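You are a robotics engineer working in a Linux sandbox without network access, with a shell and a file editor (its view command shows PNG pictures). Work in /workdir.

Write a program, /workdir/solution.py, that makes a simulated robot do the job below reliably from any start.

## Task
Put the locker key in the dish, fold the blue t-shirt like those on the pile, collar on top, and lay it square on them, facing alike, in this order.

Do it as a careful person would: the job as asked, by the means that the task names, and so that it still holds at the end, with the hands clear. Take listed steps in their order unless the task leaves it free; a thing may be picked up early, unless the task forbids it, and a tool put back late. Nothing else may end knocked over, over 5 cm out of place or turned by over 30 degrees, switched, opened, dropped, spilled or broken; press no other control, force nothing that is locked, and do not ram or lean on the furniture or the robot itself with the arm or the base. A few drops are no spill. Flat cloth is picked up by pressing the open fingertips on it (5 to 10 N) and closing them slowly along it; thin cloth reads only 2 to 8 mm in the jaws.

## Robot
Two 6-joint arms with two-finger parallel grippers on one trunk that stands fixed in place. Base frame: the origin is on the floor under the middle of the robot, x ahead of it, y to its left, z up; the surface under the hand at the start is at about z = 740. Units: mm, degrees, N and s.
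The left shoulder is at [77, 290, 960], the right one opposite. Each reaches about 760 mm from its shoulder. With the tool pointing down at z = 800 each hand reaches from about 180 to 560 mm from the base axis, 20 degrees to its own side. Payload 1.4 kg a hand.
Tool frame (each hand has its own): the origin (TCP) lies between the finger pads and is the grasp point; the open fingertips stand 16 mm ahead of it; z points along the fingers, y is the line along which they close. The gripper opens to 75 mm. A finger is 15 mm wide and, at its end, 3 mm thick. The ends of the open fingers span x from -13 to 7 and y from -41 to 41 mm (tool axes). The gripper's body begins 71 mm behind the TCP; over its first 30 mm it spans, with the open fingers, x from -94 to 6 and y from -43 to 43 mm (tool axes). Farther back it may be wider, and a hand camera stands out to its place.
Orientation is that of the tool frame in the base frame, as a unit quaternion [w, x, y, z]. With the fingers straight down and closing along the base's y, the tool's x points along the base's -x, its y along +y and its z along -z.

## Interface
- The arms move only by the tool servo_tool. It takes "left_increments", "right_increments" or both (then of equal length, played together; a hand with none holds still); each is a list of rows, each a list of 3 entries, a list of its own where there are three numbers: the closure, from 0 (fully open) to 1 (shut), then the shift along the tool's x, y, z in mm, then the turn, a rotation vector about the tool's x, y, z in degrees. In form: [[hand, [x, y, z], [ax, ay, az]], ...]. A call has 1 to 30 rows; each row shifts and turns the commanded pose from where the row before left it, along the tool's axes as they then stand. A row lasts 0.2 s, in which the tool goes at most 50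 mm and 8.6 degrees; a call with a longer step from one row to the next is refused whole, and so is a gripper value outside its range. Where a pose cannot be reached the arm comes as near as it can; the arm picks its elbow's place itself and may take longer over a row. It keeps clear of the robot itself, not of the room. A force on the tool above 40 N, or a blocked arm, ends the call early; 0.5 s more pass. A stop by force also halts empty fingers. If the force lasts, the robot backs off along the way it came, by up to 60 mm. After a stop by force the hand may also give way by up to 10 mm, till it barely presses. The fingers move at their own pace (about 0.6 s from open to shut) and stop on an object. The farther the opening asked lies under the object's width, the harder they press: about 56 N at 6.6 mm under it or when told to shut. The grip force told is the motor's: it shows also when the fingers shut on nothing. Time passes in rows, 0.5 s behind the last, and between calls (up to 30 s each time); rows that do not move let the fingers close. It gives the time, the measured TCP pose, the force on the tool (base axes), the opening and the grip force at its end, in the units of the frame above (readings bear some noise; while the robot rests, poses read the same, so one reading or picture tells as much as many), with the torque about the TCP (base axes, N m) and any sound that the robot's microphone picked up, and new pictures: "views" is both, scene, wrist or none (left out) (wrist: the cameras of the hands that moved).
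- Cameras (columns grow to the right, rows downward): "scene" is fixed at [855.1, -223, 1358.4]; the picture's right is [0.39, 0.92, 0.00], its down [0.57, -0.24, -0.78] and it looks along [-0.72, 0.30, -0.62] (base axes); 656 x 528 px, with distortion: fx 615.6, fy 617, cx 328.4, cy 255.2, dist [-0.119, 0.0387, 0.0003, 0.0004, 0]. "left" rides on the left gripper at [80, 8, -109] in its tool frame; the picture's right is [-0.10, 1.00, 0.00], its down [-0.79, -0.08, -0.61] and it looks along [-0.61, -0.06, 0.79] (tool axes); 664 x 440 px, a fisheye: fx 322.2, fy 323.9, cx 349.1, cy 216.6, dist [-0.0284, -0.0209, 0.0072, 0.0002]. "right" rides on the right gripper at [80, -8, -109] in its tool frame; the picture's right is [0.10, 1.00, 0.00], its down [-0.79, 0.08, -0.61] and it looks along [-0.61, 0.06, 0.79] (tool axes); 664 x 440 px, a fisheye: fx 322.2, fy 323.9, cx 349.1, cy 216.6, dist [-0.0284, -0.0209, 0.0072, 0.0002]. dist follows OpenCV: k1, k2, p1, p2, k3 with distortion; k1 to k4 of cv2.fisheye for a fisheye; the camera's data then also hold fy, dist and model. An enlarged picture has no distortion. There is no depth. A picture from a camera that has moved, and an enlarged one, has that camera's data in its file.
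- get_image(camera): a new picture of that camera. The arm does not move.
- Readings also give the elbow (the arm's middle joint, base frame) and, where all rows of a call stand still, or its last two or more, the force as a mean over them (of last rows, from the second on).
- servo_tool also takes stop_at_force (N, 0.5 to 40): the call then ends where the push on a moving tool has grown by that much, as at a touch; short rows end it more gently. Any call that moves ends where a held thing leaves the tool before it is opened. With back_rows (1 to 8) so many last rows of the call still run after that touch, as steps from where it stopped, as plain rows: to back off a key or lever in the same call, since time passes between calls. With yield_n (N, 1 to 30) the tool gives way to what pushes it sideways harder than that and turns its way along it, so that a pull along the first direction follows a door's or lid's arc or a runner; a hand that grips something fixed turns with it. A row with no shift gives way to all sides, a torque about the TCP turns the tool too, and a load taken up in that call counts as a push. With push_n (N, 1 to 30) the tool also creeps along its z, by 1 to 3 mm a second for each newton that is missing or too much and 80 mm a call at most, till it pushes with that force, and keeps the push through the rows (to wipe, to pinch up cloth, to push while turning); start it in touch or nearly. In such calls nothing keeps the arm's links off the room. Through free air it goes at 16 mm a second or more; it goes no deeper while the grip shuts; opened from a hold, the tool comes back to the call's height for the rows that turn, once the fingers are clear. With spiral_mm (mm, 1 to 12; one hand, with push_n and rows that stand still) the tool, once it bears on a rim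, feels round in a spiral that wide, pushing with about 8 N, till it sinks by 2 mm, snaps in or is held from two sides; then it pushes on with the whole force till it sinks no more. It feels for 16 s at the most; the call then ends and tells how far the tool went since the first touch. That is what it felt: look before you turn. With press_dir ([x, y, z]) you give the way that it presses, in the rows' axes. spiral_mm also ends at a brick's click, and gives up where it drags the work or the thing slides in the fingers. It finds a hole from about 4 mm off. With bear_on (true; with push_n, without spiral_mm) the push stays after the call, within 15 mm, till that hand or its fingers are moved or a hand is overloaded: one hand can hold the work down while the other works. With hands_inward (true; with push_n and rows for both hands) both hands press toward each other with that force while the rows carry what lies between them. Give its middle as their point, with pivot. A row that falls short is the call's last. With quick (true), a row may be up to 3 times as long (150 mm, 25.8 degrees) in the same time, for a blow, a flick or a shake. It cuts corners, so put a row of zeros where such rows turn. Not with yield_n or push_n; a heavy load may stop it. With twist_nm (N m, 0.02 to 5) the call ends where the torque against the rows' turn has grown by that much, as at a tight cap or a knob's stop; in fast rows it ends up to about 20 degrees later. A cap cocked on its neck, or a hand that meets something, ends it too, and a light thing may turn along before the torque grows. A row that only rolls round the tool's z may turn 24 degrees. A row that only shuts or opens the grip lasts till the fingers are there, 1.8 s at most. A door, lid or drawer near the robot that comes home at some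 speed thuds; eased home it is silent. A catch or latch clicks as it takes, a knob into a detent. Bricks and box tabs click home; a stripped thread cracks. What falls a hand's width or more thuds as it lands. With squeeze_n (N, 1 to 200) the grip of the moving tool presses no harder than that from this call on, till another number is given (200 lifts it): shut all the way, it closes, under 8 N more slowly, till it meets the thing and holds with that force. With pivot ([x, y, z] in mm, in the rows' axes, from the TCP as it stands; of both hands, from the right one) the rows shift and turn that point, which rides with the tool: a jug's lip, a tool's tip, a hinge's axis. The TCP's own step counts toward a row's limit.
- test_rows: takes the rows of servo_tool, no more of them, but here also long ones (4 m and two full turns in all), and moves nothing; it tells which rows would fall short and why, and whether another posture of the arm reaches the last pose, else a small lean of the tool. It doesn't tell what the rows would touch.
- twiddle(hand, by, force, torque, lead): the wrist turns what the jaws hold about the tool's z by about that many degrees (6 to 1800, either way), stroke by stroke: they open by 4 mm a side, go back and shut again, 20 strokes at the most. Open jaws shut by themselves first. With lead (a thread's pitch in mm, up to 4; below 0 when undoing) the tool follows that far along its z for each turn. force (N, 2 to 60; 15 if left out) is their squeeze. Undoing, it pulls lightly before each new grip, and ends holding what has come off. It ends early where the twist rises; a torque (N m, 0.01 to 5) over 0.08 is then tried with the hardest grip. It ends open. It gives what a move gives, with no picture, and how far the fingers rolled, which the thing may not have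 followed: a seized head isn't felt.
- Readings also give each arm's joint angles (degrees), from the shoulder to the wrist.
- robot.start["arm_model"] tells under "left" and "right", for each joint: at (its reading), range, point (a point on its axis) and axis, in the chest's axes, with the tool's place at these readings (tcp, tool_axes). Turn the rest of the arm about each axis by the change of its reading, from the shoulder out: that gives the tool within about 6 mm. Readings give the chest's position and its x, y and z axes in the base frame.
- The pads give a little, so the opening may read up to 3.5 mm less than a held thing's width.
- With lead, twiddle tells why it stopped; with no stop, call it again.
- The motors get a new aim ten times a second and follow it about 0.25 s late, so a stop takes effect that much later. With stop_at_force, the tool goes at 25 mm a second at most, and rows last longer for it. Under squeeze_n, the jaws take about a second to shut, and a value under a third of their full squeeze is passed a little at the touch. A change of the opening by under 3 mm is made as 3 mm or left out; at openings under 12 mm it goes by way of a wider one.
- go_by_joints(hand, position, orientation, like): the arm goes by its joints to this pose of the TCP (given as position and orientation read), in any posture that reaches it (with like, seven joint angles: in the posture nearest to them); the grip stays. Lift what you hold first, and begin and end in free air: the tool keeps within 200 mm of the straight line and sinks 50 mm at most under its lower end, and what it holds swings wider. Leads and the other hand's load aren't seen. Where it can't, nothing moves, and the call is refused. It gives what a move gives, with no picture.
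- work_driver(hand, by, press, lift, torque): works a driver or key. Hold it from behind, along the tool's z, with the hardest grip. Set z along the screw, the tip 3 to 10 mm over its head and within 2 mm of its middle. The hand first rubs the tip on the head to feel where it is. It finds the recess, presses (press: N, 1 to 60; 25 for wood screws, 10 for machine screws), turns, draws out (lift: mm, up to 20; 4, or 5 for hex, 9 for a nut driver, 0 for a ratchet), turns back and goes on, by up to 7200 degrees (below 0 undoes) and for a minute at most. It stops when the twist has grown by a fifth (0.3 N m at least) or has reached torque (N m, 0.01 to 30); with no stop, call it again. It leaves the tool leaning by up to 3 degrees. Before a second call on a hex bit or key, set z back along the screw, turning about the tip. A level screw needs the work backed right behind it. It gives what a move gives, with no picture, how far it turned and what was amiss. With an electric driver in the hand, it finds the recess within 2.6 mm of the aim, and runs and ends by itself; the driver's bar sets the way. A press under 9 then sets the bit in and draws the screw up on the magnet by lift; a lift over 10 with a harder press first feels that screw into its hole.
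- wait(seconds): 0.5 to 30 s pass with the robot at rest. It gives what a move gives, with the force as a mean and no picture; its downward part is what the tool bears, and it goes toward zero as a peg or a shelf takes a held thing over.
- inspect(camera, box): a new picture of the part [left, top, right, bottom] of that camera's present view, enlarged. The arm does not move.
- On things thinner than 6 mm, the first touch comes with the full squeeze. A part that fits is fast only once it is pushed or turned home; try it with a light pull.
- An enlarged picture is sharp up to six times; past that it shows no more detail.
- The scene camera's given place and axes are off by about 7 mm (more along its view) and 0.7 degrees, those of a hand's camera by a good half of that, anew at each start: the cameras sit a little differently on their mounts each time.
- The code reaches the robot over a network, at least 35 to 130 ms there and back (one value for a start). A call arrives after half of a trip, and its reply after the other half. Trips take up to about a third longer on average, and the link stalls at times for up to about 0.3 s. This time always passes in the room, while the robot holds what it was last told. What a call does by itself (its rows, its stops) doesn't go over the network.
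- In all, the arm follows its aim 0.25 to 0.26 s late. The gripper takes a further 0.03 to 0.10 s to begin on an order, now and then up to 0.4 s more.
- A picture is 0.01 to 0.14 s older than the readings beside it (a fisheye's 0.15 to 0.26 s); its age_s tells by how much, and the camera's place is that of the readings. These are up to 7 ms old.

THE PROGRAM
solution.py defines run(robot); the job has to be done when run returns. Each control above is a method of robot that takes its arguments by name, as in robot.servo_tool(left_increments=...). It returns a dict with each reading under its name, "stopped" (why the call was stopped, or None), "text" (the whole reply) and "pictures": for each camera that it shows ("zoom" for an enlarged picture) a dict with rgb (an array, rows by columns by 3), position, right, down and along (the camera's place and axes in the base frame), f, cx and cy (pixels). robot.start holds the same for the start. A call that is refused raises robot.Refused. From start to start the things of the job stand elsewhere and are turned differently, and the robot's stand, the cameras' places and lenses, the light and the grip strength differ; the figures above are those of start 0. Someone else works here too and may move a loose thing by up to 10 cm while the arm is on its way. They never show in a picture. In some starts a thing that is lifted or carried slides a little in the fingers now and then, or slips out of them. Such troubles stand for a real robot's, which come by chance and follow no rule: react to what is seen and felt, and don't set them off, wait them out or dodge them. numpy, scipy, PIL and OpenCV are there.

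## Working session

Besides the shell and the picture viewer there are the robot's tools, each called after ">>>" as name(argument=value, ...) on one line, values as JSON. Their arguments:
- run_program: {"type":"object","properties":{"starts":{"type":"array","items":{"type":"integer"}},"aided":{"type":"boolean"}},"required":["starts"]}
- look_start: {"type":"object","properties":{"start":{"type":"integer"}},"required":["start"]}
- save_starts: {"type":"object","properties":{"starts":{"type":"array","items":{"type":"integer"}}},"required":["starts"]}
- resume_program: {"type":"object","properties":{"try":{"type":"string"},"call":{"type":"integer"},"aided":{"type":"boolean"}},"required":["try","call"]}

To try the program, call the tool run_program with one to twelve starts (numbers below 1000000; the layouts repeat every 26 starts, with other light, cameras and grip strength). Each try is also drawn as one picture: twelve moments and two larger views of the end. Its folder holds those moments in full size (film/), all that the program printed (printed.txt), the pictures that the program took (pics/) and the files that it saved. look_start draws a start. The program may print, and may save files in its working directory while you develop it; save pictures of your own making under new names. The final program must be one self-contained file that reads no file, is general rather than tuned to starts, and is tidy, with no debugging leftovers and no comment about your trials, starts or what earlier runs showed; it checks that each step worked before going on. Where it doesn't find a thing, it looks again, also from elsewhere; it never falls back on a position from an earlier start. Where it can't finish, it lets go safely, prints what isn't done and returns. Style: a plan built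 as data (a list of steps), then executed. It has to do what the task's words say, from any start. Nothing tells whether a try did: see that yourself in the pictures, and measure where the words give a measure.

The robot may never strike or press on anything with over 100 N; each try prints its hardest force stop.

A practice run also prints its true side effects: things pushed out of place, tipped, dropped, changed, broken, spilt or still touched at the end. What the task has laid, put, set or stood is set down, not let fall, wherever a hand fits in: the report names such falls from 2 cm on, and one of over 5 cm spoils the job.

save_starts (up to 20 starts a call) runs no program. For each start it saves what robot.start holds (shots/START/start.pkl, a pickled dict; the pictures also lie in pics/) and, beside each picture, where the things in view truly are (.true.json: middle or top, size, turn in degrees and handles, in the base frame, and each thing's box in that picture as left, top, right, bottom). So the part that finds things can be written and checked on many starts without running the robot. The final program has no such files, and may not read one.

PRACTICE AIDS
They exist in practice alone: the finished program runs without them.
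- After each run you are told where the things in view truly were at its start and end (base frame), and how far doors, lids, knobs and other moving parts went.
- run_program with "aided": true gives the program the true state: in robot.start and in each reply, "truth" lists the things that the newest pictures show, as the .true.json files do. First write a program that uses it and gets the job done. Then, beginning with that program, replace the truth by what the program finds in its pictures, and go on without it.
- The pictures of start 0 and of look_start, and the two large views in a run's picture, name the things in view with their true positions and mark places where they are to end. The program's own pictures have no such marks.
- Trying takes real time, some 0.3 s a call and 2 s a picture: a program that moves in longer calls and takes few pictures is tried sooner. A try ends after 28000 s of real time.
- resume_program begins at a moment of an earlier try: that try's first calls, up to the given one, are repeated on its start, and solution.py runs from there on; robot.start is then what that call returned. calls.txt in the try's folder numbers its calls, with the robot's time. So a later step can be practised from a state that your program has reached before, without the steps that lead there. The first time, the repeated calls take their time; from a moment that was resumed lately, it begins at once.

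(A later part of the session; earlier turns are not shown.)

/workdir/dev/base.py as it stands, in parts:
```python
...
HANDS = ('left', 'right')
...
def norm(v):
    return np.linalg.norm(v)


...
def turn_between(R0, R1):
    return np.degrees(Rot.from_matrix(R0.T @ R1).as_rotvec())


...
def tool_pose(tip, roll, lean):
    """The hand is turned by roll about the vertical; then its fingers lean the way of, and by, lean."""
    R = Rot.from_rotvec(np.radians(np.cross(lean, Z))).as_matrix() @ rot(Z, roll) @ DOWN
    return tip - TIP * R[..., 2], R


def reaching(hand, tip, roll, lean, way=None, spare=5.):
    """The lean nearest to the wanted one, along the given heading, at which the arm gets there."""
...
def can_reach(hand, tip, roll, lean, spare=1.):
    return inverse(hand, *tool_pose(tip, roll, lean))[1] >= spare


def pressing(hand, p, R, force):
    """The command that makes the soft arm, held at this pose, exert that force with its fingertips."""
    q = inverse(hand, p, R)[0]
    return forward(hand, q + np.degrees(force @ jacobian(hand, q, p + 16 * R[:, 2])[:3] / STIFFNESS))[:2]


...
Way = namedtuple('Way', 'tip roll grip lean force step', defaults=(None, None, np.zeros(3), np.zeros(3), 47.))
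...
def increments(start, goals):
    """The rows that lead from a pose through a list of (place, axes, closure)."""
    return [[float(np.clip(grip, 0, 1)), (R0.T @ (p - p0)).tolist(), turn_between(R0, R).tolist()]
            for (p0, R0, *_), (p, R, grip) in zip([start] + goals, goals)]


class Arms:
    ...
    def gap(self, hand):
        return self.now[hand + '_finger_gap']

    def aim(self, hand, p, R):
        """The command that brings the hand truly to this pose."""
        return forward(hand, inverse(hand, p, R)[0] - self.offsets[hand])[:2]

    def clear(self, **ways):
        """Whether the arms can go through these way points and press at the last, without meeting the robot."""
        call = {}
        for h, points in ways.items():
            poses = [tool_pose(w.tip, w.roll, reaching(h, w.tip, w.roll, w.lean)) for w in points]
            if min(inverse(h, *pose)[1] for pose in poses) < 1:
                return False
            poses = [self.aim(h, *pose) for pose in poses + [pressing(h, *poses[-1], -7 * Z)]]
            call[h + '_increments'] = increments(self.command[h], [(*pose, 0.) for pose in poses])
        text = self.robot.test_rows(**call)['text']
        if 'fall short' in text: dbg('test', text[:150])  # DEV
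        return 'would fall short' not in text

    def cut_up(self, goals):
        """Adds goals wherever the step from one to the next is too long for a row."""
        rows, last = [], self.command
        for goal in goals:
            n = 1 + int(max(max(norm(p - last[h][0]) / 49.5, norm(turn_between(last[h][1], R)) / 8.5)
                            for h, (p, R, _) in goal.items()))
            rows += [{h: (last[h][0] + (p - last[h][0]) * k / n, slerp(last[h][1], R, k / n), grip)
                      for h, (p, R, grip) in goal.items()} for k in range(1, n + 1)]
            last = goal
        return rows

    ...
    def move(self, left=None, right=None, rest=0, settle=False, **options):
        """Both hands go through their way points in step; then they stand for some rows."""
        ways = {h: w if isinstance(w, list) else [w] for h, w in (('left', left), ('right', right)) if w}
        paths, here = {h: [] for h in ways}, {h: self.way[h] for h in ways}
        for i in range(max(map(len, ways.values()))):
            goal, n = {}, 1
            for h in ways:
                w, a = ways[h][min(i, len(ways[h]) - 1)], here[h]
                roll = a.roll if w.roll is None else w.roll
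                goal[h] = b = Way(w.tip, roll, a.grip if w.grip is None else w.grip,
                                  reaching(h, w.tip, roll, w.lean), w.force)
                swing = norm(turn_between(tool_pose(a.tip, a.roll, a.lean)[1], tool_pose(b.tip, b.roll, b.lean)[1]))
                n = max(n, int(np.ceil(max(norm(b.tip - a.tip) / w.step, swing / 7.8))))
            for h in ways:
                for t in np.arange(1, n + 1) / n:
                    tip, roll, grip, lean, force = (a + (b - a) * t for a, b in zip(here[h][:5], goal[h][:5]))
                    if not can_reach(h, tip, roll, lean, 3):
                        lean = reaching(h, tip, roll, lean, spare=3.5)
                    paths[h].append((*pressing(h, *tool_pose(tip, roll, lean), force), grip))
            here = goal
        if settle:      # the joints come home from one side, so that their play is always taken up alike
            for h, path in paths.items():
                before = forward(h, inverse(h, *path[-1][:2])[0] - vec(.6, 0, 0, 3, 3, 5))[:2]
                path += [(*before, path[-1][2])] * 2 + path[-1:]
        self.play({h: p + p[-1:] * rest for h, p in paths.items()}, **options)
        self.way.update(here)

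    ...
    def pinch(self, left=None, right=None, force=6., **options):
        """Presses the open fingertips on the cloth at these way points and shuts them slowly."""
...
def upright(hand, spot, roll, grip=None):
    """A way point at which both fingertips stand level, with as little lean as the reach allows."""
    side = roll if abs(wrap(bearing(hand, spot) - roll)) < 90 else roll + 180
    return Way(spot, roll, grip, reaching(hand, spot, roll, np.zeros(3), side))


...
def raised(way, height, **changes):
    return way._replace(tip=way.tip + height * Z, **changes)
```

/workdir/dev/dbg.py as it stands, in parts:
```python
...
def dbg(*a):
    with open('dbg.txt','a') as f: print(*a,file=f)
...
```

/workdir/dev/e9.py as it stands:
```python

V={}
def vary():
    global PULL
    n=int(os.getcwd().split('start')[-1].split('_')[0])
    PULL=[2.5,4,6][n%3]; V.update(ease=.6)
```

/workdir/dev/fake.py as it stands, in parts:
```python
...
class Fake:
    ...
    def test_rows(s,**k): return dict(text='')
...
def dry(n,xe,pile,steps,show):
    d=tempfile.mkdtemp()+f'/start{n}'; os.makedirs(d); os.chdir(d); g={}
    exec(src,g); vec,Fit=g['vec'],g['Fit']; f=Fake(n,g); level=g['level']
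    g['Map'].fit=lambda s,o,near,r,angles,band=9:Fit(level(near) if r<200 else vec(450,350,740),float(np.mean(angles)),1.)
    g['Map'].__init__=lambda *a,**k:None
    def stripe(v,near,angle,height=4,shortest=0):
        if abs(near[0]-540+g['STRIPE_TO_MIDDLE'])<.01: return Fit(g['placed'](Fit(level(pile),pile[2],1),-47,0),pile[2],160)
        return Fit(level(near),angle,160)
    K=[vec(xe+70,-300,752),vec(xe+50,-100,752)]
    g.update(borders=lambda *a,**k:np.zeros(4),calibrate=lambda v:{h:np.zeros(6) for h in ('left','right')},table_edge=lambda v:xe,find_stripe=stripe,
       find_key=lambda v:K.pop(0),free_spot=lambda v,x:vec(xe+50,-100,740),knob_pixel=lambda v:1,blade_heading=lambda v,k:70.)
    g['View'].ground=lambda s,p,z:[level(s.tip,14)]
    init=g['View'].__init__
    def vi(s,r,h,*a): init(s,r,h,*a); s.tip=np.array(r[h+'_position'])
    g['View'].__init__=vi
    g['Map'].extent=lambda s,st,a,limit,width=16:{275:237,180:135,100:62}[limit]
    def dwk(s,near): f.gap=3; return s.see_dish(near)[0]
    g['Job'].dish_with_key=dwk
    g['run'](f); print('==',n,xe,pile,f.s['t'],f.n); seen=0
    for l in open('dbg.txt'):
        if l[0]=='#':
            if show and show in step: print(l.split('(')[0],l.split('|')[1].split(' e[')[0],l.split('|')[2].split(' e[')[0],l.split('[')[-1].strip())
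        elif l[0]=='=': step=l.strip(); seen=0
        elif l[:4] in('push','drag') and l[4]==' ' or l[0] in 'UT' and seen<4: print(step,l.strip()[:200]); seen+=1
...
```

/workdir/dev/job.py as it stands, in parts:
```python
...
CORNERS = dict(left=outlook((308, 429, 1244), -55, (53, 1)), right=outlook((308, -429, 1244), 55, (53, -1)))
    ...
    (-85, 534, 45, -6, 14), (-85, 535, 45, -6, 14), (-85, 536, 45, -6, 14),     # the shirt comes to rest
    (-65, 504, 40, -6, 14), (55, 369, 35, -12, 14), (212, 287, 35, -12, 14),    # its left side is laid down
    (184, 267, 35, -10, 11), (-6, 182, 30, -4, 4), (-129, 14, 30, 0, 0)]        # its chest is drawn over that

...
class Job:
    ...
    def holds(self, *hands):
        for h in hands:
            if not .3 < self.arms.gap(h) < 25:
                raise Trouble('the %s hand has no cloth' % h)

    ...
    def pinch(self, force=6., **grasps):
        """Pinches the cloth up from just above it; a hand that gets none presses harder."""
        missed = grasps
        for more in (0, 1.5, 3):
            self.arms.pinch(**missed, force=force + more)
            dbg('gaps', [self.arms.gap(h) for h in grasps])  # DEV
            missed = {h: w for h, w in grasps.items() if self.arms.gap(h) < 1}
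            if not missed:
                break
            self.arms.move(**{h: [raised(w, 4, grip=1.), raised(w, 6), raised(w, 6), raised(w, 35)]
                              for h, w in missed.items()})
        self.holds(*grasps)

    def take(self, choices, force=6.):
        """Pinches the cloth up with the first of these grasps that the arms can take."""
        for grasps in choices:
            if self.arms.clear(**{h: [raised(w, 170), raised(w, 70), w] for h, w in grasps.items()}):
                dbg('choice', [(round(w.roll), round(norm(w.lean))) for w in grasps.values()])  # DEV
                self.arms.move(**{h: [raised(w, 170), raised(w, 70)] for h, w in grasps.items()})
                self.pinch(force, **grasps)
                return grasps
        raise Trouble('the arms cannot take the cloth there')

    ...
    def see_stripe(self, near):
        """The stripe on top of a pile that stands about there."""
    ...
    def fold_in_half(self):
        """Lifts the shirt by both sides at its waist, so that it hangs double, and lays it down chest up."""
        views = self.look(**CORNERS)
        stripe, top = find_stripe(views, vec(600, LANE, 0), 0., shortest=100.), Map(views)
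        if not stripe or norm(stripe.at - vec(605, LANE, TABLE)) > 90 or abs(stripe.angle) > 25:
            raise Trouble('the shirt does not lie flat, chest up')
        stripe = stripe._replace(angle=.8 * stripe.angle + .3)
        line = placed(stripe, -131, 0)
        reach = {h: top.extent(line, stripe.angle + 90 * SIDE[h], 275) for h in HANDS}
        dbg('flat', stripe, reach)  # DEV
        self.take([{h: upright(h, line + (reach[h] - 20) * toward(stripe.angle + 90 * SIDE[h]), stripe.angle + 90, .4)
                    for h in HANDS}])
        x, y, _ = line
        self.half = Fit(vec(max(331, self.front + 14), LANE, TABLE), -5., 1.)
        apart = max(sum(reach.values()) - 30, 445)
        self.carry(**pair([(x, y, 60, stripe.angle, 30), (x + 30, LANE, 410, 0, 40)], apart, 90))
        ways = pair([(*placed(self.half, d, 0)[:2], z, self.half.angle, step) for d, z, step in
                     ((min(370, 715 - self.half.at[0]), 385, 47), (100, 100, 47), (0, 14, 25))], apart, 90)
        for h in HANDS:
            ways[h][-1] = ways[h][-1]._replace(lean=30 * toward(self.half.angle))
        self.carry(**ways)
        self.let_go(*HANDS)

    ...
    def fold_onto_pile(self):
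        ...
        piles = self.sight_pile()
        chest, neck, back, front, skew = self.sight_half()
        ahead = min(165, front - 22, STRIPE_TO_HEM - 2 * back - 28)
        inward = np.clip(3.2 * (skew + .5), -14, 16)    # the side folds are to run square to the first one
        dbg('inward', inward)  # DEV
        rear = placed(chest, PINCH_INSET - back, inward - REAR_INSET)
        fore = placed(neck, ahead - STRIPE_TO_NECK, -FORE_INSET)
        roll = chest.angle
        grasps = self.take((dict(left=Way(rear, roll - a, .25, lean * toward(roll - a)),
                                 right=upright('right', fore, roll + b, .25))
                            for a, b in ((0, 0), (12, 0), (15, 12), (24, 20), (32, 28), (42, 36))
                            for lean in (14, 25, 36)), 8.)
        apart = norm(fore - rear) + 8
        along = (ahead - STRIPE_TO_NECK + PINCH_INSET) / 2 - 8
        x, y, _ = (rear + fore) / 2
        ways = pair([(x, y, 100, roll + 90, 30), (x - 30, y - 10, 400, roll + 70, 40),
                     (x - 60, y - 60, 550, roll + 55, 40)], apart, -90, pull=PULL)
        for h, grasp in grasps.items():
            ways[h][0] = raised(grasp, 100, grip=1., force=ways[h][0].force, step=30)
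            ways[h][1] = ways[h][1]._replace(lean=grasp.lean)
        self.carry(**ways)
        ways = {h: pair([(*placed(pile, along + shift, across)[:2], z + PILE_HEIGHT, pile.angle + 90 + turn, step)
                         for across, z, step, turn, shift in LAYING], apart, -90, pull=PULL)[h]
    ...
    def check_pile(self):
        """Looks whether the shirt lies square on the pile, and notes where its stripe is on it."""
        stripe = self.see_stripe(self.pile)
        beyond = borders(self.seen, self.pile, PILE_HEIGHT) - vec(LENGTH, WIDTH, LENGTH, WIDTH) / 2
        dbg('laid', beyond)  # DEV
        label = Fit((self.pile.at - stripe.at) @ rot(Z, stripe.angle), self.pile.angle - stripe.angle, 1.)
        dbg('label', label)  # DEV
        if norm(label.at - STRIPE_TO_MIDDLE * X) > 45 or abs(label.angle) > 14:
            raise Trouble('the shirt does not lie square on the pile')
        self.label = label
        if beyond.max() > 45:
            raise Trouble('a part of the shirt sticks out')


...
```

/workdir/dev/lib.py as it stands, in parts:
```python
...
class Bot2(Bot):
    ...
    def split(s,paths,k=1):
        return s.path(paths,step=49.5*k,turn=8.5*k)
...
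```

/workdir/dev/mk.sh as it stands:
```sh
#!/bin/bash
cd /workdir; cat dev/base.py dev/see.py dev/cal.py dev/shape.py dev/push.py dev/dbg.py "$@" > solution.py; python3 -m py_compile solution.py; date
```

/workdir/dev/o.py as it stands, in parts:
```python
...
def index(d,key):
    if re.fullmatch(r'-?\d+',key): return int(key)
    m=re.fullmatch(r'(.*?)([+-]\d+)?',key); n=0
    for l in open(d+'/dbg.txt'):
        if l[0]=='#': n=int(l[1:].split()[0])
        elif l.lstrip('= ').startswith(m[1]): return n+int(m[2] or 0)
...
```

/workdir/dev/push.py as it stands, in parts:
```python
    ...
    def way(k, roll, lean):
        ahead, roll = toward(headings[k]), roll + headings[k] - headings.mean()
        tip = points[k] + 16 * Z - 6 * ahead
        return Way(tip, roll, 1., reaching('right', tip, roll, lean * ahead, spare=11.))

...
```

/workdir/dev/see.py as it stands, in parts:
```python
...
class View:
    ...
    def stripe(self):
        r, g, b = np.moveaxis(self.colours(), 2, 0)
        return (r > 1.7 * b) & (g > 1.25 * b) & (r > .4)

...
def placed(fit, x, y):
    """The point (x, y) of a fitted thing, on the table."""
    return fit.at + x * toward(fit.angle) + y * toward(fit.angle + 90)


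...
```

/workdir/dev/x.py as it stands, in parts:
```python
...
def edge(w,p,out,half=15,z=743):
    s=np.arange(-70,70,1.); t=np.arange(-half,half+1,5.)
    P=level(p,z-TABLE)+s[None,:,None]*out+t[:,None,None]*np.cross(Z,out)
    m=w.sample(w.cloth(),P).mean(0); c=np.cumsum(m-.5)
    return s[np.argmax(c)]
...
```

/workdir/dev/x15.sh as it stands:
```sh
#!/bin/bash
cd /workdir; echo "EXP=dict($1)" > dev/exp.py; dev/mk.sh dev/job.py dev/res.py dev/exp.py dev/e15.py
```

View /workdir/runs/037_start1253/film.png

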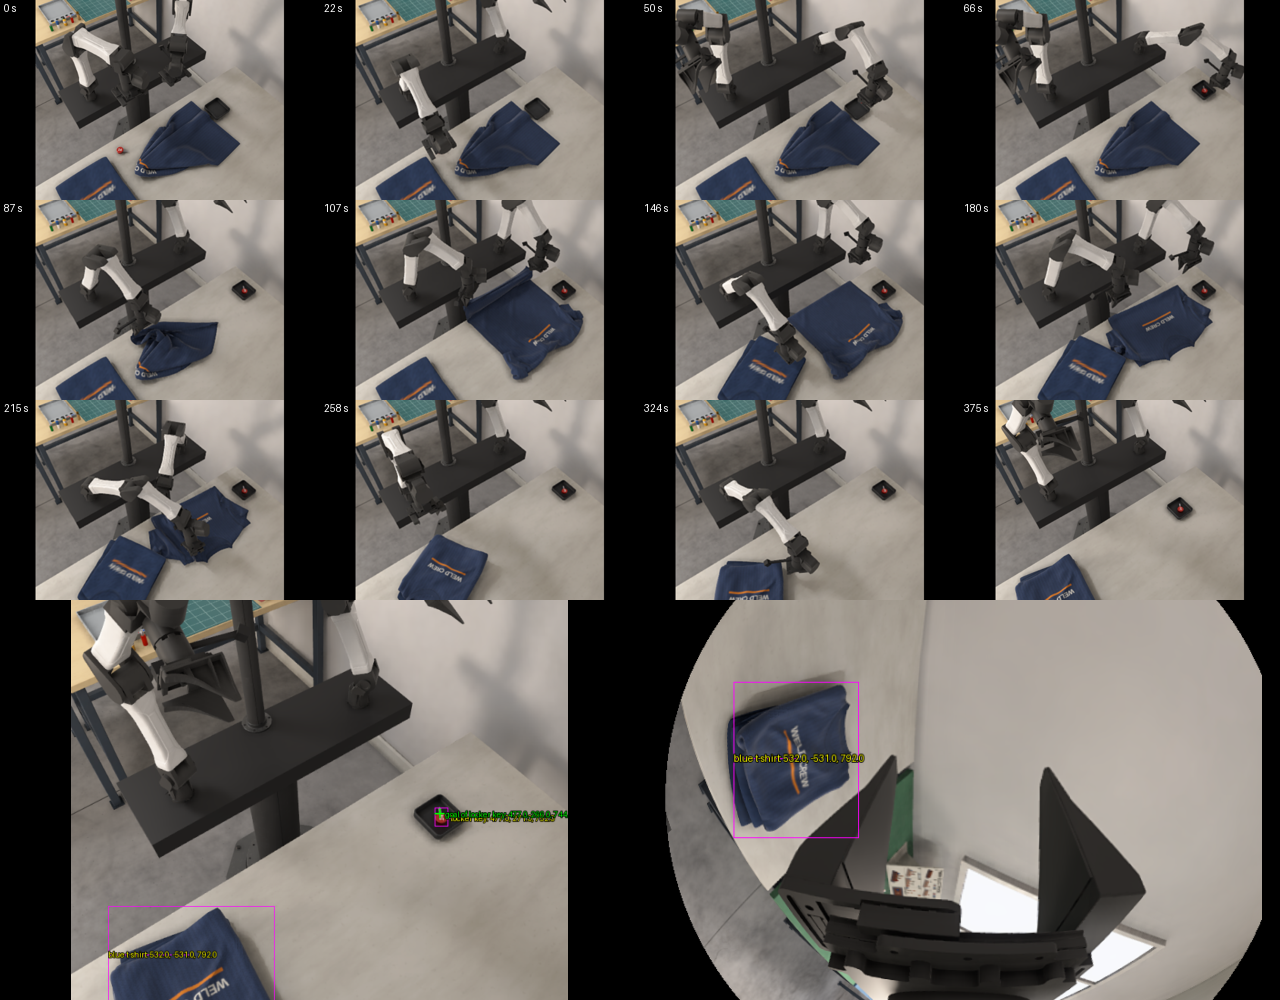

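```bash
cd /workdir; python3 - <<'E'
def sub(f,a,b,n=1):
    s=open(f).read(); assert s.count(a)>=1,(f,a); open(f,'w').write(s.replace(a,b) if n==0 else s.replace(a,b,n))
def cut(f,a,b,new):
    s=open(f).read(); i=s.index(a); k=s.index(b,i); open(f,'w').write(s[:i]+new+s[k:])
J='dev/job.py'; B='dev/base.py'
sub('dev/see.py',"return (r > 1.7 * b) & (g > 1.25 * b) & (r > .4)","return (r - b > .14) & (r > 1.2 * b) & (g - b > .2 * (r - b))")
cut(B,"    def clear(self, **ways):","    def cut_up(",'''    def route(self, ways):
        """The poses, one a row, by which the hands go through their way points in step, and the last way points."""
        paths, here = {h: [] for h in ways}, {h: self.way[h] for h in ways}
        for i in range(max(map(len, ways.values()))):
            goal, n = {}, 1
            for h in ways:
                w, a = ways[h][min(i, len(ways[h]) - 1)], here[h]
                roll = a.roll if w.roll is None else w.roll
                goal[h] = b = Way(w.tip, roll, a.grip if w.grip is None else w.grip,
                                  reaching(h, w.tip, roll, w.lean), w.force)
                swing = norm(turn_between(tool_pose(a.tip, a.roll, a.lean)[1], tool_pose(b.tip, b.roll, b.lean)[1]))
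                n = max(n, int(np.ceil(max(norm(b.tip - a.tip) / w.step, swing / 7.8))))
            for h in ways:
                for t in np.arange(1, n + 1) / n:
                    tip, roll, grip, lean, force = (a + (b - a) * t for a, b in zip(here[h][:5], goal[h][:5]))
                    if not can_reach(h, tip, roll, lean, 3):
                        lean = reaching(h, tip, roll, lean, spare=3.5)
                    paths[h].append((*pressing(h, *tool_pose(tip, roll, lean), force), grip))
            here = goal
        return paths, here

    def clear(self, **ways):
        """Whether the arms can go through these way points without meeting their limits or the robot."""
        if not all(can_reach(h, w.tip, w.roll, reaching(h, w.tip, w.roll, w.lean)) for h in ways for w in ways[h]):
            return False
        call = {}
        for h, path in self.route(ways)[0].items():
            some = path[::-1 - len(path) // 14][::-1]
            call[h + '_increments'] = increments(self.command[h], [(*self.aim(h, p, R), 0.) for p, R, _ in some])
        text = self.robot.test_rows(**call)['text']
        if 'fall short' in text: dbg('test', text[:150])  # DEV
        return 'would fall short' not in text

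''')
cut(B,"        ways = {h: w if isinstance(w, list)","        if settle:","""        paths, last = self.route({h: w if isinstance(w, list) else [w] for h, w in zip(HANDS, (left, right)) if w})
""")
sub(B,"self.way.update(here)","self.way.update(last)")
sub(J,"self.arms.clear(**{h: [raised(w, 170), raised(w, 70), w] for h, w in grasps.items()})","self.arms.clear(**{h: [raised(w, 170), w, w._replace(force=-7 * Z)] for h, w in grasps.items()})")
cut(J,"        missed = grasps\n","        self.holds(*grasps)",'''        missed = dict(grasps)
        for more in (0, 1.5, 3):
            self.arms.pinch(**missed, force=force + more)
            dbg('gaps', [self.arms.gap(h) for h in grasps])  # DEV
            missed = {h: w for h, w in missed.items() if self.arms.gap(h) < 1}
            if not missed:
                break
            again = {h: w._replace(tip=w.tip + 12 * X * (w.tip[0] < self.front + 45)) for h, w in missed.items()}
            self.arms.move(**{h: [raised(w, 4, grip=1.), raised(w, 6), raised(w, 6), raised(again[h], 35)]
                              for h, w in missed.items()})
            missed = again
''')
sub(J,'a hand that gets none presses harder."""','a hand that gets none tries harder, and clear of the edge."""')
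sub(J,"""                self.pinch(force, **grasps)
                return grasps
""","""                return self.pinch(force, **grasps)
""")
sub(J,"        grasps = self.take((dict(left=Way(rear,","        self.take((dict(left=Way(rear,")
sub(J,"""                                 right=upright('right', fore, roll + b, .25))
                            for a, b in ((0, 0), (12, 0), (15, 12), (24, 20), (32, 28), (42, 36))
                            for lean in (14, 25, 36)), 8.)
        apart = norm(fore - rear) + 8
""","""                        right=upright('right', fore, roll + b, .25))
                   for a, b in ((0, 0), (12, 0), (15, 12), (24, 20), (32, 28), (42, 36))
                   for lean in (14, 25, 36)), 8.)
        grasps = dict(self.arms.way)
        apart = norm(fore - grasps['left'].tip) + 8
""")
sub(J,"max(331, self.front + 14)","max(331, self.front + 40)")
sub(J,"placed(stripe, -131, 0)","placed(stripe, -133, 0)")
sub(J,"(55, 369, 35, -12, 14), (212, 287, 35, -12, 14)","(55, 369, 35, -10, 14), (210, 287, 35, -10, 14)")
sub(J,"(184, 267, 35, -10, 11)","(182, 267, 35, -9, 11)")
sub(J,"        stripe = self.see_stripe(self.pile)\n        beyond","        zoom(self)  # DEV\n        stripe = self.see_stripe(self.pile)\n        beyond")
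open('dev/e9.py','w').write('''
V={}
def vary():
    global PULL
    n=int(os.getcwd().split('start')[-1].split('_')[0])
    PULL=[4.5,5.5][n%2]; V.update(ease=.6)
def zoom(job):
    job.arms.move(right=CORNERS['right'])
    c=job.arms.robot.start['pictures']['scene']; d=np.c_[c['right'],c['down'],c['along']].T@(job.pile.at+50*Z-c['position'])
    u,v=c['cx']+c['f']*d[0]/d[2],c['cy']+c['f']*d[1]/d[2]
    try: cv2.imwrite('zoom.png',job.arms.robot.inspect(camera='scene',box=[max(0,int(u-160)),int(v-130),int(u+160),min(527,int(v+130))])['pictures']['zoom']['rgb'][...,::-1])
    except Exception as e: dbg('zoomfail',e)
''')
E
dev/mk.sh dev/job.py dev/e9.py; sed -i "s/    g\['Job'\].dish_with_key=dwk/    g['Job'].dish_with_key=dwk; g['zoom']=lambda j:0/" dev/fake.py; timeout 500 python3 dev/fake.py none "0,290,(560,-440,5)" "1,160,(430,-500,-20)" "2,338,(600,-480,20)" 2>&1 | cut -c1-150 | grep -v "drag\|push"
```

```text
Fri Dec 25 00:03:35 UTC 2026
Done.
== 0 290 (560, -440, 5) 336.6 124
Done.
== 1 160 (430, -500, -20) 342.8 125
Done.
== 2 338 (600, -480, 20) 362.8 136
```

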